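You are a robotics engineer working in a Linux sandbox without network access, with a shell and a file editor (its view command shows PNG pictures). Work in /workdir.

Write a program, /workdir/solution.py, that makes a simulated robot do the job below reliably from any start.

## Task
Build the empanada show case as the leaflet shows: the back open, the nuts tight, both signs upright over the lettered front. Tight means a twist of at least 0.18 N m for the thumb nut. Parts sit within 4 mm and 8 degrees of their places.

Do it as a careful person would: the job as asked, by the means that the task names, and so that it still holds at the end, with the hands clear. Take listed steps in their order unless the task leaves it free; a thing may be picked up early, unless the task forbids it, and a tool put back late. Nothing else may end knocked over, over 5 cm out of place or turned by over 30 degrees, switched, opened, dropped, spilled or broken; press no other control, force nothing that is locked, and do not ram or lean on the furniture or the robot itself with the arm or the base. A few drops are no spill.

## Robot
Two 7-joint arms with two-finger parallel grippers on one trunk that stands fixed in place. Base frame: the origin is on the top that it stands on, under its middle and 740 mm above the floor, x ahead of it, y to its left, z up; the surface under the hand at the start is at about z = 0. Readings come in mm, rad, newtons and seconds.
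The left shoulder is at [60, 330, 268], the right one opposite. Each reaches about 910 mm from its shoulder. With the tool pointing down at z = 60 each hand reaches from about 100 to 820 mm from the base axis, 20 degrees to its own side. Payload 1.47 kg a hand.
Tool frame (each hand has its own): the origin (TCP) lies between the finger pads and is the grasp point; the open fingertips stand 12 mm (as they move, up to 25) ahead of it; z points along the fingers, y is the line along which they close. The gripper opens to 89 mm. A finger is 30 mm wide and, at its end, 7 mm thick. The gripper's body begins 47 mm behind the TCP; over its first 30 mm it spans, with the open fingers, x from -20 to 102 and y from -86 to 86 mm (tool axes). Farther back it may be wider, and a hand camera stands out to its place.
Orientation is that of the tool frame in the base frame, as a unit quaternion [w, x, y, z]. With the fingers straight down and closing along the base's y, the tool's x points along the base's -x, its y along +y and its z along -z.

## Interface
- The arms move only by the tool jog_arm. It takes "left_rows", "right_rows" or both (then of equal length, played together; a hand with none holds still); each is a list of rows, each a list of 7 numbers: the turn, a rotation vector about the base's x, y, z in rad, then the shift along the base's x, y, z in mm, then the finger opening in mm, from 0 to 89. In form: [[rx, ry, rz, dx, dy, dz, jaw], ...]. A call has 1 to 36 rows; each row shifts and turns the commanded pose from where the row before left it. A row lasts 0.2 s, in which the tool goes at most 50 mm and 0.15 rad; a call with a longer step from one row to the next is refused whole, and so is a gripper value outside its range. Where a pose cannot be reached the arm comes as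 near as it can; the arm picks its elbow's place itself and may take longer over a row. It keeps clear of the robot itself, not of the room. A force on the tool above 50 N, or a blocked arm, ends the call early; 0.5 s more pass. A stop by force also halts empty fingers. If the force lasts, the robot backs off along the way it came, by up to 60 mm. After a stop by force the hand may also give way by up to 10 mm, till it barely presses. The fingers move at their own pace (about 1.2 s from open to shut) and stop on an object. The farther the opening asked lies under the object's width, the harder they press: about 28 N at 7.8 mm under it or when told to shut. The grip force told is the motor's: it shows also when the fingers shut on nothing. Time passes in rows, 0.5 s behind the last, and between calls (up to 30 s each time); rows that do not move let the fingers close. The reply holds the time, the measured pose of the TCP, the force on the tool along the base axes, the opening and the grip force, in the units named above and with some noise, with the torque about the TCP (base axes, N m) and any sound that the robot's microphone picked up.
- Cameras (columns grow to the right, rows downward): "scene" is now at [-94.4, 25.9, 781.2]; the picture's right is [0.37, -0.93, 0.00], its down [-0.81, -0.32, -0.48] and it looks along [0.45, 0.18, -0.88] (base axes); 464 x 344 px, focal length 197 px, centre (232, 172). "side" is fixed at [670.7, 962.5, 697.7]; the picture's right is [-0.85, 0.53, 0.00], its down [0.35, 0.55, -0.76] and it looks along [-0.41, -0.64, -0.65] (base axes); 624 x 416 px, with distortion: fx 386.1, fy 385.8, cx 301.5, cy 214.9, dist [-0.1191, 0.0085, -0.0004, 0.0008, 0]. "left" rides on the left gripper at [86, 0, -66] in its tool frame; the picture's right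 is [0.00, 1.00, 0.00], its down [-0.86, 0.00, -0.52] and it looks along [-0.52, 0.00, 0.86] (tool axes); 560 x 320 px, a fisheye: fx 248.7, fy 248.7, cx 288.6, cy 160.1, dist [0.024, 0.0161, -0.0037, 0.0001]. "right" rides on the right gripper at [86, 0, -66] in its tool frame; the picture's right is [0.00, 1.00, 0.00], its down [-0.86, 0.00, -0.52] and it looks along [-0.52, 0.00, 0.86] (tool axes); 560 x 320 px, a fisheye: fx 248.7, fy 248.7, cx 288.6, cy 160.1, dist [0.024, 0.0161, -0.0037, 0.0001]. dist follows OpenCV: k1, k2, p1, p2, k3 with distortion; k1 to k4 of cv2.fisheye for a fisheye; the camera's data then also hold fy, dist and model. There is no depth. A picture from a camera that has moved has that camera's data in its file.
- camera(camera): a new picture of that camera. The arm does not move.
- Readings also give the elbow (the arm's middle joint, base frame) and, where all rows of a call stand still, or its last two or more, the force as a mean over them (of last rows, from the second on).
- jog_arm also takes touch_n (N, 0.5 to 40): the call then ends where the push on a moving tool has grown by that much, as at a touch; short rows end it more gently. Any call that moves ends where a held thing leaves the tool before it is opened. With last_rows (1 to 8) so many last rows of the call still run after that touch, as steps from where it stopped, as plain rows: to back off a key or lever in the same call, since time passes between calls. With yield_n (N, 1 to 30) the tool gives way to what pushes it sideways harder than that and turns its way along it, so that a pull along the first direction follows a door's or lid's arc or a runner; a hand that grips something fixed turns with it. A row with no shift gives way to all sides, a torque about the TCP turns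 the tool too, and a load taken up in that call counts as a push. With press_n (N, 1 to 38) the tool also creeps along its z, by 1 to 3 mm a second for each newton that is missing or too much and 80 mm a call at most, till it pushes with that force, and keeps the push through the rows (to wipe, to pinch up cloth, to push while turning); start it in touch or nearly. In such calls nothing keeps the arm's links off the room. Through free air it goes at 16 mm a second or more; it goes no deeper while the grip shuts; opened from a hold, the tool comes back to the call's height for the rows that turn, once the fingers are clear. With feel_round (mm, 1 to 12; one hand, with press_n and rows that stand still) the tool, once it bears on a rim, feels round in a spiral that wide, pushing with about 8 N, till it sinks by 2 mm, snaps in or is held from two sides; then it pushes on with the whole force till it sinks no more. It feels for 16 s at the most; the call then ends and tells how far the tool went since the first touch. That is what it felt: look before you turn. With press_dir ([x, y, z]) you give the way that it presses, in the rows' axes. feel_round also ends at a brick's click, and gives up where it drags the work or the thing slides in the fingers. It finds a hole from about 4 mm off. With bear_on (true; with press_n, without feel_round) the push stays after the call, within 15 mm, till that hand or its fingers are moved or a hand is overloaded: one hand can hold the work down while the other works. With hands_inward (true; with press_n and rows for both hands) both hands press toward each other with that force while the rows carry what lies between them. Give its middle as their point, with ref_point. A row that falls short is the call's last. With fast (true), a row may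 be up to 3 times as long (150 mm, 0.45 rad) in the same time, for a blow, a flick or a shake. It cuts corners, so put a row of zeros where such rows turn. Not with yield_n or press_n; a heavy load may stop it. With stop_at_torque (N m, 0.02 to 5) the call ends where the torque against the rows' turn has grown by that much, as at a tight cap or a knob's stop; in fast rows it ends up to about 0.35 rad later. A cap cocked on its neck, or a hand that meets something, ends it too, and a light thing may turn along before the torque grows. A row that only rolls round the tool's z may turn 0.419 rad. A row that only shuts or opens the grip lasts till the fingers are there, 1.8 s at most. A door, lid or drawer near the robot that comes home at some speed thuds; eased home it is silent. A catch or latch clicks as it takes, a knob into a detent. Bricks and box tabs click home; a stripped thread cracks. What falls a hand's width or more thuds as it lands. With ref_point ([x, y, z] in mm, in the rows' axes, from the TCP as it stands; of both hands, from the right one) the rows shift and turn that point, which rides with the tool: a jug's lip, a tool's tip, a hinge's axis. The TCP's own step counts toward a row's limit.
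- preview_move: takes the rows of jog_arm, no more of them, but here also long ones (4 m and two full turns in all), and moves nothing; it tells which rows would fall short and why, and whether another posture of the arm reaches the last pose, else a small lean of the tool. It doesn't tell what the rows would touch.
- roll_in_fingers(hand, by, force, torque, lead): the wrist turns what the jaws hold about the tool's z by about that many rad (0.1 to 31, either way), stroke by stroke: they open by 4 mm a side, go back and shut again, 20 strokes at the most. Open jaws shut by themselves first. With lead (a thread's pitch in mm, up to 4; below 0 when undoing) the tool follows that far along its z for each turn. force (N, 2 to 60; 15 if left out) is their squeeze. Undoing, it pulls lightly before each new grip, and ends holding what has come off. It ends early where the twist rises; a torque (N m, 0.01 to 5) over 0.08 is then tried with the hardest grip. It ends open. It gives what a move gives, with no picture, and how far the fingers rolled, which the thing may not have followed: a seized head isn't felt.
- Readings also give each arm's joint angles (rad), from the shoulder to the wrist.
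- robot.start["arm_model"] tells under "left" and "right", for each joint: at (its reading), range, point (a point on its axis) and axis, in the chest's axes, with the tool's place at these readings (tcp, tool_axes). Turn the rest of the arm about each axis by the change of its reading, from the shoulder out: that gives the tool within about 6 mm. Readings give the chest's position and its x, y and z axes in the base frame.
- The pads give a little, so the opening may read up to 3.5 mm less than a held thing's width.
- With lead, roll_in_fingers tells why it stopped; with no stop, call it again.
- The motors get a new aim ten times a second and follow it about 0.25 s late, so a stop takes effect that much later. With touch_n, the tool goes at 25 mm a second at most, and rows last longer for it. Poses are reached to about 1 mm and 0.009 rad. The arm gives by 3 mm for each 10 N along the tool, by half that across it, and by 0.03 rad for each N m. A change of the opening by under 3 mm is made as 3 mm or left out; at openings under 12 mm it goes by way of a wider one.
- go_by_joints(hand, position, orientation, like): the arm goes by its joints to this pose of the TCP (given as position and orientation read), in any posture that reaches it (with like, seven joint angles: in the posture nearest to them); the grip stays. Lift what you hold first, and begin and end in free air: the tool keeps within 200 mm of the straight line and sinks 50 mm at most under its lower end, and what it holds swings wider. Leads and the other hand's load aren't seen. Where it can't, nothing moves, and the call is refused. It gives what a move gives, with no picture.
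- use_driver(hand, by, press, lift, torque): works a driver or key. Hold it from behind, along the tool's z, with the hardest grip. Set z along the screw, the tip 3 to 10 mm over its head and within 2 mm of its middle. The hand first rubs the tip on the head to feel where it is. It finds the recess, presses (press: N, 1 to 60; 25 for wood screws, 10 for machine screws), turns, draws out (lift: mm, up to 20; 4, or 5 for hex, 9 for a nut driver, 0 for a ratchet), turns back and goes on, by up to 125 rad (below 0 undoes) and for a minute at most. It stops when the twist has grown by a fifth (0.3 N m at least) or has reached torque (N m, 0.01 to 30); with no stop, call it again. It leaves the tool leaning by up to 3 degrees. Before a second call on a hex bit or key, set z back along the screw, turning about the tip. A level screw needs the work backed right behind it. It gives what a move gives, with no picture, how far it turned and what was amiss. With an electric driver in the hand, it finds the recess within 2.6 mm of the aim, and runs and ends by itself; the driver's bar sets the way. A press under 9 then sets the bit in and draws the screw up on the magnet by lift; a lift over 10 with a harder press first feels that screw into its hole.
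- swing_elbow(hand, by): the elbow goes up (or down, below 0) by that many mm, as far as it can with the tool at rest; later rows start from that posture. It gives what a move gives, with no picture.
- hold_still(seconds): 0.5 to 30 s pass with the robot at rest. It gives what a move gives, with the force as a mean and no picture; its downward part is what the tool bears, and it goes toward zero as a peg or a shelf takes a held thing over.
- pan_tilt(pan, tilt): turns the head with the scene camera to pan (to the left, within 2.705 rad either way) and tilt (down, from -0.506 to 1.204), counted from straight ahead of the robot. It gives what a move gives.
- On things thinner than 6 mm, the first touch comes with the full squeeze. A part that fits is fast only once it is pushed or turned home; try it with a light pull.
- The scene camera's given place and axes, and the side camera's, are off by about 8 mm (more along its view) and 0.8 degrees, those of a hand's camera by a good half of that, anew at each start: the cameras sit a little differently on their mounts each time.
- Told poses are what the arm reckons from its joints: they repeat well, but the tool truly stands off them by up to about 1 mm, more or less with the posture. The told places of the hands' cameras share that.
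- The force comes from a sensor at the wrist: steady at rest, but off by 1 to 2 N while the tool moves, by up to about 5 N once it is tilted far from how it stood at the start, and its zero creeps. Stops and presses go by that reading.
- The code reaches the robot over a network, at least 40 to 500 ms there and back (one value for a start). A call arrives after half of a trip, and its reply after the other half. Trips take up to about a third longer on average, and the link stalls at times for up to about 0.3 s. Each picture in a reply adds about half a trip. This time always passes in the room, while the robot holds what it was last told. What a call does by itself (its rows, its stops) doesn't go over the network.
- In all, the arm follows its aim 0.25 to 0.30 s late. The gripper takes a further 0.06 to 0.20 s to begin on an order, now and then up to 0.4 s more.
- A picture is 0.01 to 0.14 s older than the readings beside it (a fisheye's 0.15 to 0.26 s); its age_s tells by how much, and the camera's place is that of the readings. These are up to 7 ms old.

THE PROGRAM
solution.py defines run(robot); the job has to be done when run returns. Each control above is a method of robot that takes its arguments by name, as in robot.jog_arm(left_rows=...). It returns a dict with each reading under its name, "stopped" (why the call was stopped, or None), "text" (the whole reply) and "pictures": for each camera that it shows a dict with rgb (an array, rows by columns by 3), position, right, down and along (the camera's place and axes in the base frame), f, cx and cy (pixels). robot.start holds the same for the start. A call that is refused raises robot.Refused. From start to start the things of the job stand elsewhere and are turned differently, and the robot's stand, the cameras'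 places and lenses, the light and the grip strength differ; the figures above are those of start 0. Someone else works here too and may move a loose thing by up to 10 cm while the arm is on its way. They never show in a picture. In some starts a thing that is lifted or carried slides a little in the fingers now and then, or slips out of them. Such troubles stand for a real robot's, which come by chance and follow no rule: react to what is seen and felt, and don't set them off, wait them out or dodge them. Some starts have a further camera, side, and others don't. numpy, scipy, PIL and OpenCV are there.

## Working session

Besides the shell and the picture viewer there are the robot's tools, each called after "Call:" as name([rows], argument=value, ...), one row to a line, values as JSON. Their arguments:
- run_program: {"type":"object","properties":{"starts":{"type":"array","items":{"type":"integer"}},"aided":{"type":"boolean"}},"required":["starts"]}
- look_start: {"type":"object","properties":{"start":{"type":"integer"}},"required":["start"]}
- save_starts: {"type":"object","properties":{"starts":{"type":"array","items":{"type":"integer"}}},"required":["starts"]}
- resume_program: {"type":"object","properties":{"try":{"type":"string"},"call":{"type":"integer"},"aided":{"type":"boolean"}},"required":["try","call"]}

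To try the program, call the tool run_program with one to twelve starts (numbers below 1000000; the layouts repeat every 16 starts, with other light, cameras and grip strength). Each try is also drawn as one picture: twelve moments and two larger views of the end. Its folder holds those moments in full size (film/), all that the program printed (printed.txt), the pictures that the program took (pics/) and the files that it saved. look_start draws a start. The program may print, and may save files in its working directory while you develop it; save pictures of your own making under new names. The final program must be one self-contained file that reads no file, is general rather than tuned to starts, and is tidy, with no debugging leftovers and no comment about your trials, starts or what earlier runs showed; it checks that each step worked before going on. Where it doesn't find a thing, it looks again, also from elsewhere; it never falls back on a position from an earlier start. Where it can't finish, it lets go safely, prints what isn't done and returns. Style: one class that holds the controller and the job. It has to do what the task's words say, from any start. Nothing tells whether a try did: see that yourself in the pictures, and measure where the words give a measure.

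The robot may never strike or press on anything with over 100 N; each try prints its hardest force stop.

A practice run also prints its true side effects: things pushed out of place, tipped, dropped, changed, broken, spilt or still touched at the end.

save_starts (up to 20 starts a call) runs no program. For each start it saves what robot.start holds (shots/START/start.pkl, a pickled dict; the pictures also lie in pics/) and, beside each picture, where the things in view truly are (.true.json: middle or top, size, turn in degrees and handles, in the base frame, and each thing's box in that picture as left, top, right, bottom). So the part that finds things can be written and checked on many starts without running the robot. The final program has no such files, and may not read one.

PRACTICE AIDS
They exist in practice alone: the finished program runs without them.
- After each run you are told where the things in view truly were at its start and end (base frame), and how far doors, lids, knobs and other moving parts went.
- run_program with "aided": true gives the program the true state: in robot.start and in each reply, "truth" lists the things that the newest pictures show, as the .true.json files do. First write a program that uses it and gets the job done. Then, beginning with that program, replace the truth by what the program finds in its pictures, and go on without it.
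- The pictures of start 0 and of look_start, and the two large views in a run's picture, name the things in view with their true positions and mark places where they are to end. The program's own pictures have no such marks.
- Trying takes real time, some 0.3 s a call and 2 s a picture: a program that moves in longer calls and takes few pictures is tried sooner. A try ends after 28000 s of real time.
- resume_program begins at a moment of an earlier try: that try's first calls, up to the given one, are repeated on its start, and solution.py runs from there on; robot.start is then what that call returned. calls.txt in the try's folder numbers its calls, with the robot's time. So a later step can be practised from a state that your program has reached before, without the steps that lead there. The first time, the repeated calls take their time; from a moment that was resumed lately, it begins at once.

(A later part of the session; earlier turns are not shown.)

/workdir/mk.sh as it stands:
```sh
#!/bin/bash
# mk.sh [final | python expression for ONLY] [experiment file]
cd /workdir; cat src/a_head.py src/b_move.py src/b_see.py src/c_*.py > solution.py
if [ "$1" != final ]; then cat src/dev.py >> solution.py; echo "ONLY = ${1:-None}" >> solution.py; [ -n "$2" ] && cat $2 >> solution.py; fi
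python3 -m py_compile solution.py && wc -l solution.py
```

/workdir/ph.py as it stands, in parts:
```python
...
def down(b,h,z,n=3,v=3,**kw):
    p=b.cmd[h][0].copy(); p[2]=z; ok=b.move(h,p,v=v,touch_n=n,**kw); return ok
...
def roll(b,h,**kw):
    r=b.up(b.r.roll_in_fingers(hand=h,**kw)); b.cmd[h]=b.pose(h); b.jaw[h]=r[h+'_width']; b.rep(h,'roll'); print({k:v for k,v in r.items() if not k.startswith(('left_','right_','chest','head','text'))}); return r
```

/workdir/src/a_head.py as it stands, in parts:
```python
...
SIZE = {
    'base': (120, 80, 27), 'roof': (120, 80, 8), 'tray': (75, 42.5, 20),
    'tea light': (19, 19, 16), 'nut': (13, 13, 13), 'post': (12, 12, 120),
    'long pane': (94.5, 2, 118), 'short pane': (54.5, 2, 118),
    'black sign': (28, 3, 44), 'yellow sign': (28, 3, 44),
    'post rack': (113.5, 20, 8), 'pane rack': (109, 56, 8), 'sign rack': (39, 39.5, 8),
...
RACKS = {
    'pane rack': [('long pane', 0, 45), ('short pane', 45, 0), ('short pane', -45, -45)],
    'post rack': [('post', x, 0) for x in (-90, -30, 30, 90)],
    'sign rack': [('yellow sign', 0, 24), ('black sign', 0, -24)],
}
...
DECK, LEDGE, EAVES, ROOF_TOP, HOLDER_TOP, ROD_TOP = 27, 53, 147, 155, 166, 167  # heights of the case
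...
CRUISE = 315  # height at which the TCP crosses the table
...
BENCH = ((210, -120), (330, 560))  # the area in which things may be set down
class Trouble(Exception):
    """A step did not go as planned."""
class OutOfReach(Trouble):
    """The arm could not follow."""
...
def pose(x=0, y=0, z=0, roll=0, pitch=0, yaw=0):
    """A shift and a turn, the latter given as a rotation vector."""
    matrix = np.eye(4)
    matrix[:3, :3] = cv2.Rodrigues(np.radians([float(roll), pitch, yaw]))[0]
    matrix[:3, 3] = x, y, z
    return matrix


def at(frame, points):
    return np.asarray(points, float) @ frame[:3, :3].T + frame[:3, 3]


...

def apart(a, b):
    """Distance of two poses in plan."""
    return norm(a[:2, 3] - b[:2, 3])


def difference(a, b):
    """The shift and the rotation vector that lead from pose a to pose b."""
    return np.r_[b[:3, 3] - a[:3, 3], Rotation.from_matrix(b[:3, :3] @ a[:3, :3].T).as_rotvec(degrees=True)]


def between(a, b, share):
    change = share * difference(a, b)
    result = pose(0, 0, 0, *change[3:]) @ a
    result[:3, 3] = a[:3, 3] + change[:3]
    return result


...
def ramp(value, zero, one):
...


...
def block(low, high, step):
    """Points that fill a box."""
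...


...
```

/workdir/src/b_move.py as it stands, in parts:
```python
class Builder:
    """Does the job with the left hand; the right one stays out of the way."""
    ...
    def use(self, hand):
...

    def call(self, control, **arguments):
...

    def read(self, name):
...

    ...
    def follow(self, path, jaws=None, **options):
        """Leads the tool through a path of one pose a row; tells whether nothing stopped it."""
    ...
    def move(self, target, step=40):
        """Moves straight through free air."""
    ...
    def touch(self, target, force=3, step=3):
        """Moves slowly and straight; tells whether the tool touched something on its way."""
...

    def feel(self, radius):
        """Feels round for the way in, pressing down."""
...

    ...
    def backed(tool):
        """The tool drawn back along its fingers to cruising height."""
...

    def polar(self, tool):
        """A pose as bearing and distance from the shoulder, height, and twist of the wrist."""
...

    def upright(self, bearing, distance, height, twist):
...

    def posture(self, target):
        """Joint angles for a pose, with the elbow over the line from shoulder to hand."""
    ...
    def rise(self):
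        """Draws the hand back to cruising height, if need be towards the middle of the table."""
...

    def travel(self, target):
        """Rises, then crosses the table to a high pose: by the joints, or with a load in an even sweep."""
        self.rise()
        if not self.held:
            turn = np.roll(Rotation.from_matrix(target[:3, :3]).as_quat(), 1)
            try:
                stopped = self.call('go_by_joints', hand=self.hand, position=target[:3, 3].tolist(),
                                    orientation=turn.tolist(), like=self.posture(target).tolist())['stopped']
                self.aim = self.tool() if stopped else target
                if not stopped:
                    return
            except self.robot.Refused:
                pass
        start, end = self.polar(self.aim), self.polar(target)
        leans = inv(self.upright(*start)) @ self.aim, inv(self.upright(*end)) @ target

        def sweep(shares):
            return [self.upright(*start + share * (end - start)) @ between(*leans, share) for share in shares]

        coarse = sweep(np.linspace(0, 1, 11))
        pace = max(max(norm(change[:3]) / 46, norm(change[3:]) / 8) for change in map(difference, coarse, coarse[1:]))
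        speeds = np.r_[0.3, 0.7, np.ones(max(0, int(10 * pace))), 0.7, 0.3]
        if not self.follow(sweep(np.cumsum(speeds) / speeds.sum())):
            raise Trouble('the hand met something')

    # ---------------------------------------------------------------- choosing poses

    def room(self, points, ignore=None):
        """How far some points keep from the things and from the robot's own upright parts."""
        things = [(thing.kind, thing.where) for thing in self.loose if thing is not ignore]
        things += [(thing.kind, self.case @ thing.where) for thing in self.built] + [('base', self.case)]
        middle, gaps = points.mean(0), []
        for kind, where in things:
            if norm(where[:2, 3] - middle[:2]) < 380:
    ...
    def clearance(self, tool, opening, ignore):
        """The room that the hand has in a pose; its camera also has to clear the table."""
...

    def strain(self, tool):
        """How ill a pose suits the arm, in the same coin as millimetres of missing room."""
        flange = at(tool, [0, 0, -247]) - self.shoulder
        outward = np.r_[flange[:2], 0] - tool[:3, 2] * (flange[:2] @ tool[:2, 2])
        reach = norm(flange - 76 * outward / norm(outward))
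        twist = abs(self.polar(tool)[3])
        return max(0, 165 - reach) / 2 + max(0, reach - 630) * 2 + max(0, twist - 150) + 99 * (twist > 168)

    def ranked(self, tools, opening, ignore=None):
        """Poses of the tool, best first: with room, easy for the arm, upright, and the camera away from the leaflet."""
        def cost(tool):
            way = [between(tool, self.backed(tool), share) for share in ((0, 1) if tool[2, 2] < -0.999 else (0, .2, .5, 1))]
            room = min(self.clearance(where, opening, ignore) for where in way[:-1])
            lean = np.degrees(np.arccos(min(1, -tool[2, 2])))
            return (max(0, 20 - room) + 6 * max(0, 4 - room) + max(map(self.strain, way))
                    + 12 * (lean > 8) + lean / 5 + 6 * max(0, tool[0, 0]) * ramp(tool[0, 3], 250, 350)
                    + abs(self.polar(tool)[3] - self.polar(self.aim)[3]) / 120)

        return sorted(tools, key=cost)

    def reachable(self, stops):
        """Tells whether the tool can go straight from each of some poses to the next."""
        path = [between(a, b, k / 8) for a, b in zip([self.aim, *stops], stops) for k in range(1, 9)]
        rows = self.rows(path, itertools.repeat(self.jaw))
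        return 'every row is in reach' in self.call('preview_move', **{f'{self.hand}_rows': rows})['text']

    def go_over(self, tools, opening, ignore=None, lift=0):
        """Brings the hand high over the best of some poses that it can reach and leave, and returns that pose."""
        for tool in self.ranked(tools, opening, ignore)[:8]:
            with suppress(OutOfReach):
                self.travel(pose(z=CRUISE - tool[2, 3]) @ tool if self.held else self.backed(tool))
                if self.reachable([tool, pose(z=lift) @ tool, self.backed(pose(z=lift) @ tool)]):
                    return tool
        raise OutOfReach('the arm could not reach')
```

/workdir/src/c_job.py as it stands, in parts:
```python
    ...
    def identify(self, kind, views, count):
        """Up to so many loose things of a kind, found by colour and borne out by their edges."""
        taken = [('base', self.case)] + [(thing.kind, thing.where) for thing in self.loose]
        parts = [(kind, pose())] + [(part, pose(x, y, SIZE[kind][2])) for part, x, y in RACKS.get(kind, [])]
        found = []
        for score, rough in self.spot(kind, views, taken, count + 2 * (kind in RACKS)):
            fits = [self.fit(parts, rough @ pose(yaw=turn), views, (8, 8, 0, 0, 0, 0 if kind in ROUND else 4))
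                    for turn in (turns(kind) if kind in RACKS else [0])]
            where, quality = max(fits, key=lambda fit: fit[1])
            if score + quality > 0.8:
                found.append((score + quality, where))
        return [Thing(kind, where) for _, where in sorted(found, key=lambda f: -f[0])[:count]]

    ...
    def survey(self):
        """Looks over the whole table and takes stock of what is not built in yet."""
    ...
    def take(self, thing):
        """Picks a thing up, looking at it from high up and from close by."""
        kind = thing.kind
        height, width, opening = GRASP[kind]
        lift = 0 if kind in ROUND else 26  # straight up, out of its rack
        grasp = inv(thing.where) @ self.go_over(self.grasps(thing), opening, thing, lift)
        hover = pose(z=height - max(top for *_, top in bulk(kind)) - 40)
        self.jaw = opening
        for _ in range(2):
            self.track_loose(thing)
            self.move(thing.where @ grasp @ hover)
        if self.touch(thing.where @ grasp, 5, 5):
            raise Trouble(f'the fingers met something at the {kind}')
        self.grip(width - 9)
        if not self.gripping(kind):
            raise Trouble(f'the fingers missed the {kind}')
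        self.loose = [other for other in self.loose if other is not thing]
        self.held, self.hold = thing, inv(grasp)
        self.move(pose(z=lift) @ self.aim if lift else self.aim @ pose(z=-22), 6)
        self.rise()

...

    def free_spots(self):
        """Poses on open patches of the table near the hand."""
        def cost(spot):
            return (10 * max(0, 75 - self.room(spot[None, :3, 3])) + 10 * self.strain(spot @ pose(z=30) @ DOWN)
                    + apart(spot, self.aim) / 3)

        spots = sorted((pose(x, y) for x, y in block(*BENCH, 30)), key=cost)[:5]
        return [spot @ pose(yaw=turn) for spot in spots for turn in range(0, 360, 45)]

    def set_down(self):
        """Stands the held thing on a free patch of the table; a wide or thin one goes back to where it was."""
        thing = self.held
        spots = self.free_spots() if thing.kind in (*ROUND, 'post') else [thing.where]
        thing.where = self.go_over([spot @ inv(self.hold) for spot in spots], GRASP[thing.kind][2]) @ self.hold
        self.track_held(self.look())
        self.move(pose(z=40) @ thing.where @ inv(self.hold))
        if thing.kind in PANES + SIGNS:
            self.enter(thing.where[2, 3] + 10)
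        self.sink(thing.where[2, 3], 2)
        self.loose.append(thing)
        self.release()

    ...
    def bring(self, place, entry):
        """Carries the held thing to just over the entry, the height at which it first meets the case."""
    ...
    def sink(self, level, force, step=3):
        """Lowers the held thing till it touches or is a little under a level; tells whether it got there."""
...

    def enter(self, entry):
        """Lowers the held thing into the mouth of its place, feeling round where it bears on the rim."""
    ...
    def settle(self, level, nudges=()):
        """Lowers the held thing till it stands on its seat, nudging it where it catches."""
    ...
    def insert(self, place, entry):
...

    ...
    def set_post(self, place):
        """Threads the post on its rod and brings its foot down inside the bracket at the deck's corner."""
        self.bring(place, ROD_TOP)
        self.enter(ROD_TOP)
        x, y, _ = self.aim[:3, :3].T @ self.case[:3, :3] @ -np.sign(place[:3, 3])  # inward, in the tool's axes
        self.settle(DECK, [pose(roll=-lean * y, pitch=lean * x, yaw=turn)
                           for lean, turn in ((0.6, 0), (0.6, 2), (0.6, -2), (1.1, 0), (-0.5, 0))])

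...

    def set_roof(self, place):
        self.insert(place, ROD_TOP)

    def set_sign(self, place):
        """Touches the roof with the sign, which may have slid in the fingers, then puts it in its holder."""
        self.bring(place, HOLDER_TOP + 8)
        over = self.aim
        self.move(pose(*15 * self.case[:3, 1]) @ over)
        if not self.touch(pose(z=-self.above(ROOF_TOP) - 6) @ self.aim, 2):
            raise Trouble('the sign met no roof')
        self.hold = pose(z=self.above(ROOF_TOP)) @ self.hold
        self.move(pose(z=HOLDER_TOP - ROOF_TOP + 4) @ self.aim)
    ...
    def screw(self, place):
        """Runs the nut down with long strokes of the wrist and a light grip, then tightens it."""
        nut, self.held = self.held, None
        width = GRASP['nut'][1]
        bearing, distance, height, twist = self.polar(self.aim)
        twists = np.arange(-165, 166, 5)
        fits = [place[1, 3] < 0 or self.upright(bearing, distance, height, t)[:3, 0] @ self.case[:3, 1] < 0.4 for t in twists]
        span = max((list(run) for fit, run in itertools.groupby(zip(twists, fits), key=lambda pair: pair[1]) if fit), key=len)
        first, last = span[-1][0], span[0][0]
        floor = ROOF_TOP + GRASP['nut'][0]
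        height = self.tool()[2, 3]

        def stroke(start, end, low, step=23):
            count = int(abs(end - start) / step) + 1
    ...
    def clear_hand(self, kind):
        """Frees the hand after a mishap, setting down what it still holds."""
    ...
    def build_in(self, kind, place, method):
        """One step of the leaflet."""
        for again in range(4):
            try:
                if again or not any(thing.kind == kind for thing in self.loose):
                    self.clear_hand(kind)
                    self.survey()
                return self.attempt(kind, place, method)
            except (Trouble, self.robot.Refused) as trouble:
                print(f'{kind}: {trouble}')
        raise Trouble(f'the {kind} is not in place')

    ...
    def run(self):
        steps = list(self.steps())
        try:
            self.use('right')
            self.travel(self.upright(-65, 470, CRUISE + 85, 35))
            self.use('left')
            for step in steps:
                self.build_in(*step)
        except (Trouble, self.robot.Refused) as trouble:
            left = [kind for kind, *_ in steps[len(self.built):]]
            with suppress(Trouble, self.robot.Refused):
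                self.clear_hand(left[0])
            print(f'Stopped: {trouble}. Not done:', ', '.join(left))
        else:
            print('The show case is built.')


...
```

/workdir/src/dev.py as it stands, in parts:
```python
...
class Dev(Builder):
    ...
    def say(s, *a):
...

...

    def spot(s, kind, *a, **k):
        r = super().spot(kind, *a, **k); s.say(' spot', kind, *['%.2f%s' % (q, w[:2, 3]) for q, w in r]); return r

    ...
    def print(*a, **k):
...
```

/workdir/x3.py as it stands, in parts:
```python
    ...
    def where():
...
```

View /workdir/v/a.png

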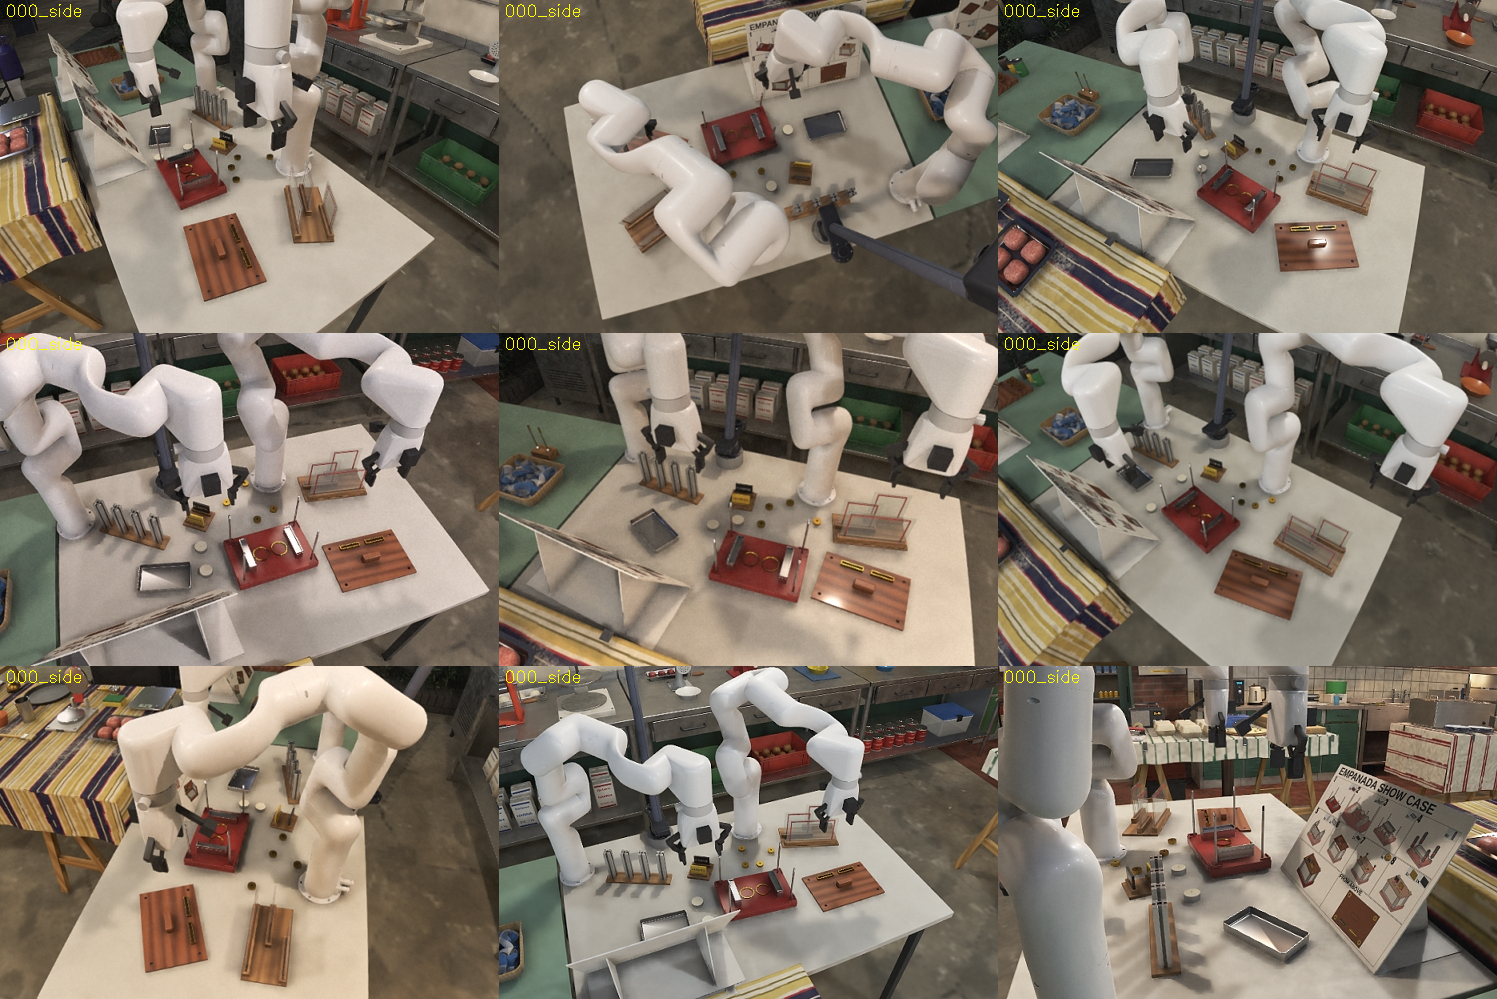

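```bash
cd /workdir && for d in runs/01[4-8]_start*; do [ -f $d/log.txt ] && ./lg $d/log.txt | grep -B2 -E "PRINT.*left the fingers" | grep -v PRINT | grep -v '^--' | cut -c1-150 | sed "s/^/${d##*/} /"; done; for d in runs/01[4-8]_start*; do  grep -h -E "PRINT.*left the fingers" $d/log.txt 2>/dev/null| sed "s/^/${d##*/} /"; done
```

```text
014_start0  182.2 1 [389.5 -110.8 18.5] tw-59 w 84.8 F [0.4 -0.3 0.7] T [-0.14,0.05,0.03] 
014_start0  184.0 4 [389.3 -111.3 40. ] tw-59 w 76.0 F [-0.1 -0.3 -0.2] T [0.03,-0.02,0.0] stop 4: the held thing left the tool
014_start0  253.0 7 [388.4 -110.4 314.9] tw-59 w 84.8 F [0.1 -0.4 -1.4] T [0.04,0.02,-0.01] 
014_start0  254.5 11 [419.1 7.5 314.2] tw-63 w 76.0 F [0.3 -0.1 -0.2] T [0.02,0.05,-0.01] heard: thud stop 5: the held thing left the tool
015_start2  249.5 5 [182.1 -187.7 314.2] tw75 w 24.0 F [0.5 -0.1 -1.2] T [0.01,0.08,0.02]
015_start2  254.1 20 [324.5 322. 314.5] case[-92.1 -56.3] tw95 w 14.4 F [0.5 -0.2 0.1] T [0.04,0.08,0.02] stop 19: the held thing left the tool
016_start33  816.9 4 [259. 152.9 50.5] tw-138 w 25.5 F [1. -0.3 -0.5] T [0.05,0.12,0.0]
016_start33  818.8 7 [259.7 152.4 277. ] tw-138 w 16.8 F [0.8 -0.6 0. ] T [0.09,0.07,0.02] heard: thud stop 7: the held thing left the tool
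016_start33  900.6 8 [380.7 476.8 45.5] tw137 w 26.0 F [0.7 -0.3 -0.7] T [0.01,0.09,0.03]
016_start33  902.1 7 t2 [382.4 476.7 37.9] tw137 w 16.8 F [0.8 -0.1 0. ] T [-0.03,0.09,0.05] stop 5: the held thing left the tool
018_start49  188.4 7 [362.1 -122.3 314.2] tw145 w 84.8 F [0.3 0. -2.3] T [0.02,0.04,0.01]
018_start49  190.1 11 [414. 23.3 315.7] tw131 w 75.6 F [-0.3 -0.2 0. ] T [0.05,-0.06,0.0] heard: thud stop 6: the held thing left the tool
018_start49  481.6 5 [209.3 498.3 315.4] tw63 w 4.0 F [0.4 0.4 -0.6] T [-0.05,0.06,0.01]
018_start49  485.4 17 [402.8 301.8 314.9] case[-109.2 -1.3] tw9 w 0.0 F [0.5 0.1 -0.2] T [0.01,0.08,0.01] heard: thud stop 17: the held thing left the tool
018_start49 1078.8 5 [126.1 567.2 314.7] tw37 w 4.0 F [0.4 -0.2 -1.1] T [0.08,0.07,0.02]
018_start49 1080.7 36 [202.7 562.4 315.4] tw10 w 0.0 F [0.2 -0.1 -0.1] T [0.06,0.04,0.01] heard: thud stop 7: the held thing left the tool
018_start51  204.9 1 [395.4 -76.3 16.9] tw-36 w 84.7 F [0.4 -0.3 0.1] T [-0.04,0.09,0.02]
018_start51  207.3 5 [395.2 -76.2 43.7] tw-36 w 76.0 F [0.2 0.1 -0.5] T [-0.01,0.03,-0.01] stop 5: the held thing left the tool
018_start60  599.8 5 [221.4 520.1 139.7] tw-129 w 4.0 F [-0.2 -0.1 -1. ] T [0.01,-0.02,-0.02]
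018_start60  601.6 5 [221. 519.5 313.1] tw-129 w 0.0 F [-0.4 -0.1 0.3] T [-0.01,-0.05,-0.01] stop 5: the held thing left the tool
018_start60  732.7 1 [259.1 197.3 29.1] tw-146 w 25.7 F [0.5 0.2 -0.2] T [-0.04,0.09,0.01]
018_start60  734.4 4 [259.2 197.4 50.7] tw-146 w 16.4 F [0.4 0.1 0.2] T [-0.02,0.06,0.0] stop 4: the held thing left the tool
018_start61  175.6 5 [369.6 -133.9 43.5] tw-41 w 84.7 F [-0.6 0.5 -1.1] T [-0.06,-0.1,-0.01]
018_start61  177.8 7 [369.8 -134. 316.4] tw-41 w 75.7 F [-0.4 0.3 -0.1] T [-0.03,-0.06,0.0] heard: thud stop 7: the held thing left the tool
018_start61  324.7 5 [226.6 -134.4 314.7] tw-15 w 24.1 F [-0.4 -0.2 -0.8] T [0.05,-0.08,0.0]
018_start61  327.1 11 [396.5 51.2 315.1] tw-56 w 14.5 F [-0.5 -0.3 0.4] T [0.07,-0.07,-0.01] heard: thud stop 9: the held thing left the tool
018_start61  568.2 5 [244.6 535.1 315.3] tw43 w 4.1 F [-0.4 0.1 -0.1] T [0.01,-0.08,-0.01]
018_start61  571.8 16 [383.6 317.3 315.4] case[-106.1 -0.7] tw-4 w 0.0 F [-0.1 0.5 0.5] T [-0.06,-0.02,-0.01] heard: thud stop 16: the held thing left the tool
014_start0  184.0 PRINT tray: the tray left the fingers
014_start0  254.5 PRINT tray: the tray left the fingers
015_start2  254.1 PRINT post: the post left the fingers
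016_start33  818.8 PRINT nut: the nut left the fingers
016_start33  902.1 PRINT nut: the nut left the fingers
018_start49  190.1 PRINT tray: the tray left the fingers
018_start49  485.4 PRINT short pane: the short pane left the fingers
018_start49 1080.7 PRINT short pane: the short pane left the fingers
018_start51  207.3 PRINT tray: the tray left the fingers
018_start60  601.6 PRINT long pane: the long pane left the fingers
018_start60  734.4 PRINT nut: the nut left the fingers
018_start61  177.8 PRINT tray: the tray left the fingers
018_start61  327.1 PRINT post: the post left the fingers
018_start61  571.8 PRINT short pane: the short pane left the fingers
```

```bash
cd /workdir && python3 - <<'E'
import re
p='src/b_move.py'; s=open(p).read()
old=s[s.index("    def travel(self, target):"):s.index("    # ---------------------------------------------------------------- choosing poses")]
new='''    def sweep(self, target, shares):
        """Poses on a way round the shoulder to a target, at shares of that way."""
        start, end = self.polar(self.aim), self.polar(target)
        leans = inv(self.upright(*start)) @ self.aim, inv(self.upright(*end)) @ target
        return [self.upright(*start + share * (end - start)) @ between(*leans, share) for share in shares]

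    def travel(self, target):
        """Rises, then crosses the table to a high pose: by the joints, or with a load in an even sweep."""
        self.rise()
        if not self.held:
            turn = np.roll(Rotation.from_matrix(target[:3, :3]).as_quat(), 1)
            with suppress(self.robot.Refused):
                stopped = self.call('go_by_joints', hand=self.hand, position=target[:3, 3].tolist(),
                                    orientation=turn.tolist(), like=self.posture(target).tolist())['stopped']
                self.aim = self.tool() if stopped else target
                if not stopped:
                    return
        coarse = self.sweep(target, np.linspace(0, 1, 11))
        pace = max(max(norm(change[:3]) / 46, norm(change[3:]) / 8) for change in map(difference, coarse, coarse[1:]))
        speeds = np.r_[0.3, 0.7, np.ones(max(0, int(10 * pace))), 0.7, 0.3]
        if not self.follow(self.sweep(target, np.cumsum(speeds) / speeds.sum())):
            raise Trouble('the hand met something')

'''
s=s.replace(old,new)
old=s[s.index("    def strain(self, tool):"):]
new='''    def strain(self, tool):
        """How ill a pose suits the arm, in the same coin as millimetres of missing room."""
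        flange = at(tool, [0, 0, -247]) - self.shoulder
        outward = np.r_[flange[:2], 0] - tool[:3, 2] * (flange[:2] @ tool[:2, 2])
        reach = norm(flange - 76 * outward / norm(outward))
        twist = abs(self.polar(tool)[3]) + slant(tool) / 3
        return max(0, 165 - reach) / 2 + max(0, reach - 630) * 2 + max(0, twist - 145) + 99 * (twist > 168)

    def ranked(self, tools, opening, ignore=None):
        """The poses that leave the hand room, best first.

        Good ones are easy for the arm, upright, not tried yet, and have the camera away from the leaflet.
        """
        rated = []
        for tool in tools:
            way = [between(tool, self.backed(tool), share) for share in ((0, 1) if slant(tool) < 3 else (0, .2, .5, 1))]
            room = min(self.clearance(where, opening, ignore) for where in way[:-1])
            tried = sum(norm(difference(tool, other)) < 25 for other in self.tried)
            cost = (max(0, 20 - room) + 6 * max(0, 4 - room) + max(map(self.strain, way)) + 15 * tried
                    + 12 * (slant(tool) > 8) + slant(tool) / 5 + 6 * max(0, tool[0, 0]) * ramp(tool[0, 3], 250, 350)
                    + abs(self.polar(tool)[3] - self.polar(self.aim)[3]) / 120)
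            rated += [(cost, tool)] * bool(room > -2)
        return [tool for _, tool in sorted(rated, key=lambda pair: pair[0])]

    def reachable(self, stops, path=()):
        """Tells whether the tool can follow a path and then go straight to each of some poses."""
        starts = [[self.aim, *path][-1], *stops]
        path = [*path, *(between(a, b, k / 8) for a, b in zip(starts, stops) for k in range(1, 9))]
        rows = self.rows(path, itertools.repeat(self.jaw))
        return 'every row is in reach' in self.call('preview_move', **{f'{self.hand}_rows': rows})['text']

    def go_over(self, tools, opening, ignore=None, lift=0):
        """Brings the hand high over the best of some poses that it can reach and leave, and returns that pose."""
        for rank, tool in enumerate(self.ranked(tools, opening, ignore)[:60]):
            high = pose(z=CRUISE - tool[2, 3]) @ tool if self.held else self.backed(tool)
            stops = [tool, pose(z=lift) @ tool, self.backed(pose(z=lift) @ tool)]
            with suppress(OutOfReach):
                if rank < 2 or self.reachable(stops, self.sweep(high, np.linspace(0.1, 1, 10))):
                    self.travel(high)
                    if self.reachable(stops):
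                        self.tried.append(tool)
                        return tool
        raise OutOfReach('the arm could not reach')
'''
s=s.replace(old,new)
s=s.replace("""        self.use('left')

    # ---------------------------------------------------------------- moving""","""        self.tried = []  # poses of the tool that the present step has used
        self.use('left')

    # ---------------------------------------------------------------- moving""")
open(p,'w').write(s)

p='src/a_head.py'; s=open(p).read()
s=s.replace('''def apart(a, b):''','''def slant(frame):
    """How far a frame's z is from the upright, up or down."""
    return np.degrees(np.arccos(min(1, abs(frame[2, 2]))))


def apart(a, b):''')
open(p,'w').write(s)

p='src/c_job.py'; s=open(p).read()
s=s.replace('''self.spot(kind, views, taken, count + 2 * (kind in RACKS))''','''self.spot(kind, views, taken, count + 2)''')
s=s.replace('''        self.held, self.hold = thing, inv(grasp)
''','''        missed = (inv(self.tool()) @ thing.where @ grasp)[0, 3]  # the fingers centre it the other way
        self.held, self.hold = thing, pose(x=missed) @ inv(grasp)
''')
old=s[s.index("    def free_spots(self):"):s.index("    def set_down(self):")]
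new='''    def cramped(self, spot, ignore=None):
        """How ill a spot on the table suits an upright hand, also once the case stands at its full height."""
        beside = (abs(at(inv(self.case), spot[:3, 3])[:2]) - SIZE['base'][:2]).max()
        low, high = (self.room(at(spot, [[0, 0, z]]), ignore) for z in (0, 95))
        return (max(0, 45 - low) + max(0, 75 - high) + max(0, 75 - beside)
                + self.strain(self.upright(*self.polar(spot)[:2], 30, 0)))

    def free_spots(self):
        """Poses on open patches of the table near the hand."""
        spots = [pose(x, y) for x, y in block(*BENCH, 30)]
        spots.sort(key=lambda spot: 30 * self.cramped(spot) + apart(spot, self.aim))
        return [spot @ pose(yaw=turn) for spot in spots[:5] for turn in range(0, 360, 45)]

    def free_nuts(self):
        """Moves the nuts away from the arm's foot and from the case, while the hand can still lean over that."""
        for _ in range(7):
            nuts = [nut for nut in self.loose if nut.kind == 'nut' and self.cramped(nut.where, nut) > 12]
            if not nuts:
                return
            try:
                self.take(max(nuts, key=lambda nut: self.polar(nut.where)[1]))
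                self.set_down()
            except Trouble as trouble:
                print(f'nut: {trouble}')
                self.clear_hand('nut')
                self.survey()

'''
s=s.replace(old,new)
s=s.replace('''    def set_roof(self, place):
        self.insert(place, ROD_TOP)
''','''    def set_roof(self, place):
        """Threads the roof on the rods; it may catch once more where their thread ends."""
        self.bring(place, ROD_TOP)
        self.enter(ROD_TOP)
        for turn in (0, 0.4, -0.8):
            if self.sink(EAVES, 6, 2):
                break
            self.move(self.aim @ pose(yaw=turn))
            self.feel(2)
        self.settle(EAVES)
''')
s=s.replace('''        self.enter(ROD_TOP)
        self.screw(place)
''','''        for radius in (3, 4, 5):
            self.sink(ROD_TOP - 5, 3)
            over = self.aim
            caught = self.touch(over @ pose(y=3.5), 2, 1)  # a nut that is on its rod can't go sideways
            self.move(over)
            if caught:
                return self.screw(place)
            self.feel(radius)
        raise Trouble('the nut found no rod')
''')
s=s.replace('''        bearing, distance, height, twist = self.polar(self.aim)
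        twists''','''        bearing, distance, *_ = self.polar(self.aim @ self.hold)
        twists''')
s=s.replace('''        """One step of the leaflet."""
        for again''','''        """One step of the leaflet."""
        self.tried = []
        for again''')
s=s.replace('''            for step in steps:
                self.build_in(*step)
''','''            for kind, place, method in steps:
                self.build_in(kind, place, method)
                if kind == 'tray':
                    self.free_nuts()
''')
open(p,'w').write(s)
E
grep -n "def sink" -A8 src/c_job.py
```

```text
220:    def sink(self, level, force, step=3):
221-        """Lowers the held thing till it touches or is a little under a level; tells whether it got there."""
222-        if self.above(level) > -4:
223-            self.touch(pose(z=-self.above(level) - 5) @ self.aim, force, step)
224-        if self.above(level) > 2.5:  # it may have slid in the fingers
225-            self.track_held(self.look())
226-        return self.above(level) < 2.5
227-
228-    def enter(self, entry):
```

```bash
cd /workdir && python3 - <<'E'
p='src/c_job.py'; s=open(p).read()
s=s.replace('''        for radius in (3, 4, 5):
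            self.sink(ROD_TOP - 5, 3)
            over = self.aim
            caught = self.touch(over @ pose(y=3.5), 2, 1)  # a nut that is on its rod can't go sideways
''','''        for radius in (3, 4, 5):
            self.enter(ROD_TOP)
            over = self.aim
            caught = self.touch(over @ pose(y=4), 2.5, 1)  # a nut that is on its rod can't go sideways
''')
open(p,'w').write(s)
p='src/dev.py'; s=open(p).read()
s=s.replace('''    def spot(s, kind''','''    def go_over(s, tools, opening, ignore=None, lift=0):
        t = super().go_over(tools, opening, ignore, lift)
        s.say(' chose', t[:3, 3], 'slant %.0f twist %.0f room %.0f strain %.0f' % (slant(t), s.polar(t)[3], s.clearance(t, opening, ignore), s.strain(t))); return t

    def spot(s, kind''')
open(p,'w').write(s)
E
cat > x4.py <<'E'

def job(s):
    s.use('right'); s.travel(s.upright(-65, 470, CRUISE + 85, 35)); s.use('left')
    steps = list(Builder.steps(s))
    for k in (0, 1, 2): s.build_in(*steps[k])
    s.free_nuts()
    print('nuts', [(t.where[:2, 3], int(s.cramped(t.where, t))) for t in s.loose if t.kind == 'nut'])
    for k in (3, 4, 5, 6): s.build_in(*steps[k])
Dev.run = job
E
./mk.sh None x4.py
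```

```text
1280 solution.py
```

Call:
run_program(starts=[51,55,63,43,50,48], aided=true)

```text
start 51: the program ran to its end; ended at 1038 s after 532 calls; force stops 0; side effects: none; picture: runs/028_start51/film.png
truly, at the start (base frame, mm): show case base middle [374.0, 225.0, 84.0], turned -81.0 degrees; tea light middle [297.0, 13.0, 8.0], turned -105.0 degrees; tea light middle [426.0, 59.0, 8.0], turned -94.0 degrees; warming tray middle [394.0, -77.0, 10.0], turned -86.0 degrees; slotted post middle [217.0, -14.0, 68.0], turned -88.0 degrees; slotted post middle [219.0, -74.0, 68.0], turned -88.0 degrees; slotted post middle [220.0, -134.0, 68.0], turned -88.0 degrees; slotted post middle [222.0, -194.0, 68.0], turned -88.0 degrees; long pane middle [221.0, 528.0, 67.0], turned -99.0 degrees; short pane middle [169.0, 490.0, 67.0], turned -99.0 degrees; short pane middle [139.0, 586.0, 67.0], turned -99.0 degrees; show case roof middle [425.0, 509.0, 17.0], turned -105.0 degrees; black flavour sign middle [130.0, 95.0, 30.0], turned -67.0 degrees; yellow flavour sign middle [174.0, 114.0, 30.0], turned -67.0 degrees; thumb nut middle [135.0, 270.0, 7.0], turned -103.0 degrees; thumb nut middle [157.0, 322.0, 7.0], turned -100.0 degrees
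truly, at the end (base frame, mm): show case base middle [374.0, 225.0, 84.0], turned -81.0 degrees; tea light middle [379.0, 197.0, 35.0], turned 9.0 degrees; tea light middle [371.0, 253.0, 35.0], turned -100.0 degrees; warming tray middle [375.0, 225.0, 63.0], turned -82.0 degrees; slotted post middle [328.0, 116.0, 87.0], turned -81.0 degrees; slotted post middle [450.0, 135.0, 87.0], turned -172.0 degrees; slotted post middle [421.0, 335.0, 87.0], turned 98.0 degrees; slotted post middle [297.0, 317.0, 87.0], turned 8.0 degrees; long pane middle [221.0, 528.0, 67.0], turned -99.0 degrees; short pane middle [169.0, 490.0, 67.0], turned -99.0 degrees; short pane middle [139.0, 586.0, 67.0], turned -99.0 degrees; show case roof middle [425.0, 509.0, 17.0], turned -105.0 degrees; black flavour sign middle [130.0, 95.0, 30.0], turned -67.0 degrees; yellow flavour sign middle [174.0, 114.0, 30.0], turned -67.0 degrees; thumb nut middle [135.0, 270.0, 7.0], turned -103.0 degrees; thumb nut middle [157.0, 322.0, 7.0], turned -100.0 degrees
tray: the tray left the fingers
nut: the arm could not reach
nut: the arm could not reach
nut: the arm could not reach
nut: the arm could not reach
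nut: the arm could not reach
nuts [(array([331.8,  -0.2]), 0), (array([331.2, -90.9]), 0), (array([136.9, 270.1]), 110), (array([158.4, 322.4]), 107)]
built 7
end 1037.0 ['post']

start 55: the program ran to its end; ended at 790 s after 412 calls; force stops 0; side effects: none; picture: runs/028_start55/film.png
truly, at the start (base frame, mm): show case base middle [392.0, 220.0, 84.0], turned -80.0 degrees; tea light middle [326.0, -6.0, 8.0], turned -98.0 degrees; tea light middle [420.0, 23.0, 8.0], turned -78.0 degrees; warming tray middle [425.0, -137.0, 10.0], turned -80.0 degrees; slotted post middle [128.0, -20.0, 68.0], turned -93.0 degrees; slotted post middle [125.0, -80.0, 68.0], turned -93.0 degrees; slotted post middle [121.0, -140.0, 68.0], turned -93.0 degrees; slotted post middle [118.0, -200.0, 68.0], turned -93.0 degrees; long pane middle [217.0, 520.0, 67.0], turned -81.0 degrees; short pane middle [179.0, 468.0, 67.0], turned -81.0 degrees; short pane middle [120.0, 550.0, 67.0], turned -81.0 degrees; show case roof middle [471.0, 535.0, 17.0], turned -73.0 degrees; black flavour sign middle [196.0, 71.0, 30.0], turned -87.0 degrees; yellow flavour sign middle [244.0, 74.0, 30.0], turned -87.0 degrees; thumb nut middle [175.0, 358.0, 7.0], turned -86.0 degrees; thumb nut middle [313.0, 387.0, 7.0], turned -122.0 degrees
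truly, at the end (base frame, mm): show case base middle [392.0, 220.0, 84.0], turned -80.0 degrees; tea light middle [398.0, 192.0, 35.0], turned -89.0 degrees; tea light middle [388.0, 248.0, 35.0], turned -69.0 degrees; warming tray middle [393.0, 220.0, 63.0], turned 100.0 degrees; slotted post middle [350.0, 108.0, 87.0], turned -170.0 degrees; slotted post middle [470.0, 129.0, 87.0], turned -170.0 degrees; slotted post middle [436.0, 330.0, 87.0], turned 100.0 degrees; slotted post middle [118.0, -200.0, 68.0], turned -93.0 degrees; long pane middle [217.0, 520.0, 67.0], turned -81.0 degrees; short pane middle [179.0, 468.0, 67.0], turned -81.0 degrees; short pane middle [120.0, 550.0, 67.0], turned -81.0 degrees; show case roof middle [471.0, 535.0, 17.0], turned -73.0 degrees; black flavour sign middle [196.0, 71.0, 30.0], turned -87.0 degrees; yellow flavour sign middle [244.0, 74.0, 30.0], turned -87.0 degrees; thumb nut middle [330.0, 502.0, 7.0], turned 49.0 degrees; thumb nut middle [331.0, 413.0, 7.0], turned -122.0 degrees
nuts [(array([330. , 412.2]), 0), (array([240. , -31.3]), 0), (array([330. , -31.3]), 0), (array([330. , 500.9]), 0)]
post: the arm could not reach
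post: the arm could not reach
post: the arm could not reach
post: the arm could not reach
GAVE UP post Traceback (most recent call last):
  File "solution.py", line 1134, in build_in
    raise Trouble(f'the {kind} is not in place')
<run_path>.Trouble: the post is not in place

built 6
end 789.6 ['post']

start 63: the program ran to its end; ended at 568 s after 329 calls; force stops 0; side effects: none; picture: runs/028_start63/film.png
truly, at the start (base frame, mm): show case base middle [399.0, 220.0, 84.0], turned -96.0 degrees; tea light middle [446.0, 40.0, 8.0], turned -88.0 degrees; tea light middle [357.0, 32.0, 8.0], turned -100.0 degrees; warming tray middle [414.0, -92.0, 10.0], turned -95.0 degrees; slotted post middle [207.0, -43.0, 68.0], turned -115.0 degrees; slotted post middle [182.0, -97.0, 68.0], turned -115.0 degrees; slotted post middle [156.0, -152.0, 68.0], turned -115.0 degrees; slotted post middle [131.0, -206.0, 68.0], turned -115.0 degrees; long pane middle [237.0, 524.0, 67.0], turned -108.0 degrees; short pane middle [180.0, 496.0, 67.0], turned -108.0 degrees; short pane middle [165.0, 595.0, 67.0], turned -108.0 degrees; show case roof middle [470.0, 523.0, 17.0], turned -92.0 degrees; black flavour sign middle [196.0, 102.0, 30.0], turned -122.0 degrees; yellow flavour sign middle [237.0, 77.0, 30.0], turned -122.0 degrees; thumb nut middle [218.0, 366.0, 7.0], turned -122.0 degrees; thumb nut middle [252.0, 247.0, 7.0], turned -115.0 degrees
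truly, at the end (base frame, mm): show case base middle [399.0, 220.0, 84.0], turned -96.0 degrees; tea light middle [403.0, 247.0, 35.0], turned -94.0 degrees; tea light middle [398.0, 191.0, 35.0], turned -91.0 degrees; warming tray middle [399.0, 219.0, 63.0], turned -96.0 degrees; slotted post middle [327.0, 125.0, 87.0], turned -96.0 degrees; slotted post middle [451.0, 112.0, 87.0], turned -96.0 degrees; slotted post middle [471.0, 314.0, 87.0], turned -96.0 degrees; slotted post middle [348.0, 328.0, 87.0], turned -96.0 degrees; long pane middle [237.0, 524.0, 67.0], turned -108.0 degrees; short pane middle [180.0, 496.0, 67.0], turned -108.0 degrees; short pane middle [165.0, 595.0, 67.0], turned -108.0 degrees; show case roof middle [470.0, 523.0, 17.0], turned -92.0 degrees; black flavour sign middle [196.0, 102.0, 30.0], turned -122.0 degrees; yellow flavour sign middle [237.0, 77.0, 30.0], turned -122.0 degrees; thumb nut middle [329.0, 502.0, 7.0], turned 13.0 degrees; thumb nut middle [331.0, -1.0, 7.0], turned -70.0 degrees
nuts [(array([300. , 441.7]), 0), (array([330. ,  -1.7]), 0), (array([330. , 500.9]), 0), (array([330. , -90.4]), 0)]
built 7
end 567.7 ['post']

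start 43: the program ran to its end; ended at 873 s after 464 calls; force stops 0; side effects: none; picture: runs/028_start43/film.png
truly, at the start (base frame, mm): show case base middle [358.0, 229.0, 84.0], turned -88.0 degrees; tea light middle [271.0, 40.0, 8.0], turned -80.0 degrees; tea light middle [355.0, 36.0, 8.0], turned -94.0 degrees; warming tray middle [342.0, -82.0, 10.0], turned -102.0 degrees; slotted post middle [210.0, -76.0, 68.0], turned -125.0 degrees; slotted post middle [176.0, -125.0, 68.0], turned -125.0 degrees; slotted post middle [142.0, -175.0, 68.0], turned -125.0 degrees; slotted post middle [108.0, -224.0, 68.0], turned -125.0 degrees; long pane middle [201.0, 524.0, 67.0], turned -99.0 degrees; short pane middle [150.0, 487.0, 67.0], turned -99.0 degrees; short pane middle [118.0, 582.0, 67.0], turned -99.0 degrees; show case roof middle [459.0, 507.0, 17.0], turned -93.0 degrees; black flavour sign middle [141.0, 74.0, 30.0], turned -128.0 degrees; yellow flavour sign middle [179.0, 45.0, 30.0], turned -128.0 degrees; thumb nut middle [62.0, 245.0, 7.0], turned -99.0 degrees; thumb nut middle [197.0, 300.0, 7.0], turned -88.0 degrees
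truly, at the end (base frame, mm): show case base middle [357.0, 230.0, 84.0], turned -88.0 degrees; tea light middle [359.0, 202.0, 35.0], turned -93.0 degrees; tea light middle [357.0, 258.0, 35.0], turned -92.0 degrees; warming tray middle [358.0, 230.0, 63.0], turned -88.0 degrees; slotted post middle [298.0, 126.0, 87.0], turned -89.0 degrees; slotted post middle [422.0, 130.0, 87.0], turned -88.0 degrees; slotted post middle [401.0, 71.0, 60.0], turned -114.0 degrees; slotted post middle [416.0, 334.0, 87.0], turned -88.0 degrees; long pane middle [201.0, 524.0, 67.0], turned -99.0 degrees; short pane middle [150.0, 487.0, 67.0], turned -99.0 degrees; short pane middle [118.0, 582.0, 67.0], turned -99.0 degrees; show case roof middle [459.0, 507.0, 17.0], turned -93.0 degrees; black flavour sign middle [141.0, 74.0, 30.0], turned -128.0 degrees; yellow flavour sign middle [179.0, 45.0, 30.0], turned -128.0 degrees; thumb nut middle [300.0, 471.0, 7.0], turned 80.0 degrees; thumb nut middle [272.0, -2.0, 7.0], turned 2.0 degrees
tray: the tray left the fingers
nut: the nut left the fingers
nuts [(array([329.8,  28.8]), 0), (array([330. , -60.9]), 0), (array([270. ,  -1.7]), 0), (array([300. , 471.3]), 0)]
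post: the post left the fingers
GAVE UP post h
    if not any(t.kind == kind for t in s.loose): raise RuntimeError('none in sight')
                                                 ^^^^^^^^^^^^^^^^^^^^^^^^^^^^^^^^^^^
RuntimeError: none in sight

built 6
end 872.9 ['post']

start 50: the program ran to its end; ended at 565 s after 327 calls; force stops 0; side effects: none; picture: runs/028_start50/film.png
truly, at the start (base frame, mm): show case base middle [391.0, 235.0, 84.0], turned -84.0 degrees; tea light middle [250.0, 163.0, 8.0], turned -72.0 degrees; tea light middle [263.0, 29.0, 8.0], turned -104.0 degrees; warming tray middle [375.0, -147.0, 10.0], turned -57.0 degrees; slotted post middle [189.0, -9.0, 68.0], turned -93.0 degrees; slotted post middle [187.0, -69.0, 68.0], turned -93.0 degrees; slotted post middle [184.0, -129.0, 68.0], turned -93.0 degrees; slotted post middle [181.0, -189.0, 68.0], turned -93.0 degrees; long pane middle [241.0, 539.0, 67.0], turned -108.0 degrees; short pane middle [184.0, 509.0, 67.0], turned -108.0 degrees; short pane middle [169.0, 609.0, 67.0], turned -108.0 degrees; show case roof middle [444.0, 520.0, 17.0], turned -97.0 degrees; black flavour sign middle [133.0, 99.0, 30.0], turned -78.0 degrees; yellow flavour sign middle [179.0, 109.0, 30.0], turned -78.0 degrees; thumb nut middle [94.0, 250.0, 7.0], turned -89.0 degrees; thumb nut middle [257.0, 362.0, 7.0], turned -75.0 degrees
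truly, at the end (base frame, mm): show case base middle [391.0, 235.0, 84.0], turned -84.0 degrees; tea light middle [388.0, 262.0, 35.0], turned 9.0 degrees; tea light middle [394.0, 207.0, 35.0], turned -24.0 degrees; warming tray middle [392.0, 234.0, 63.0], turned 96.0 degrees; slotted post middle [340.0, 127.0, 87.0], turned -84.0 degrees; slotted post middle [463.0, 139.0, 87.0], turned -84.0 degrees; slotted post middle [442.0, 342.0, 87.0], turned -84.0 degrees; slotted post middle [319.0, 330.0, 87.0], turned 6.0 degrees; long pane middle [241.0, 539.0, 67.0], turned -108.0 degrees; short pane middle [184.0, 509.0, 67.0], turned -108.0 degrees; short pane middle [169.0, 609.0, 67.0], turned -108.0 degrees; show case roof middle [444.0, 520.0, 17.0], turned -97.0 degrees; black flavour sign middle [133.0, 99.0, 30.0], turned -78.0 degrees; yellow flavour sign middle [179.0, 109.0, 30.0], turned -78.0 degrees; thumb nut middle [268.0, -121.0, 7.0], turned 46.0 degrees; thumb nut middle [330.0, 28.0, 7.0], turned -120.0 degrees
nuts [(array([330. ,  27.8]), 0), (array([330. , -60.9]), 0), (array([270. , -31.3]), 6), (array([ 270., -120.]), 2)]
built 7
end 564.7 ['post']

start 48: the program ran to its end; ended at 643 s after 388 calls; force stops 0; side effects: none; picture: runs/028_start48/film.png
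truly, at the start (base frame, mm): show case base middle [400.0, 195.0, 84.0], turned -93.0 degrees; tea light middle [331.0, 29.0, 8.0], turned -100.0 degrees; tea light middle [449.0, 29.0, 8.0], turned -87.0 degrees; warming tray middle [391.0, -110.0, 10.0], turned -112.0 degrees; slotted post middle [130.0, -38.0, 68.0], turned -79.0 degrees; slotted post middle [141.0, -97.0, 68.0], turned -79.0 degrees; slotted post middle [153.0, -156.0, 68.0], turned -79.0 degrees; slotted post middle [164.0, -214.0, 68.0], turned -79.0 degrees; long pane middle [208.0, 504.0, 67.0], turned -121.0 degrees; short pane middle [146.0, 488.0, 67.0], turned -121.0 degrees; short pane middle [154.0, 589.0, 67.0], turned -121.0 degrees; show case roof middle [455.0, 511.0, 17.0], turned -103.0 degrees; black flavour sign middle [189.0, 78.0, 30.0], turned -63.0 degrees; yellow flavour sign middle [232.0, 100.0, 30.0], turned -63.0 degrees; thumb nut middle [102.0, 246.0, 7.0], turned -112.0 degrees; thumb nut middle [252.0, 222.0, 7.0], turned -89.0 degrees
truly, at the end (base frame, mm): show case base middle [400.0, 195.0, 84.0], turned -93.0 degrees; tea light middle [398.0, 166.0, 35.0], turned -104.0 degrees; tea light middle [401.0, 222.0, 35.0], turned -45.0 degrees; warming tray middle [399.0, 194.0, 63.0], turned -93.0 degrees; slotted post middle [333.0, 97.0, 87.0], turned -93.0 degrees; slotted post middle [455.0, 90.0, 87.0], turned -93.0 degrees; slotted post middle [467.0, 293.0, 87.0], turned -93.0 degrees; slotted post middle [343.0, 301.0, 87.0], turned -3.0 degrees; long pane middle [208.0, 504.0, 67.0], turned -121.0 degrees; short pane middle [146.0, 488.0, 67.0], turned -121.0 degrees; short pane middle [154.0, 589.0, 67.0], turned -121.0 degrees; show case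 roof middle [455.0, 511.0, 17.0], turned -103.0 degrees; black flavour sign middle [189.0, 78.0, 30.0], turned -63.0 degrees; yellow flavour sign middle [232.0, 100.0, 30.0], turned -63.0 degrees; thumb nut middle [300.0, -120.0, 7.0], turned 22.0 degrees; thumb nut middle [300.0, -1.0, 7.0], turned -134.0 degrees
nut: the arm could not reach
nuts [(array([300.7, 470.5]), 0), (array([299.5,  -1.4]), 0), (array([240. , -60.9]), 0), (array([ 300., -120.]), 0)]
built 7
end 643.3 ['post']
```

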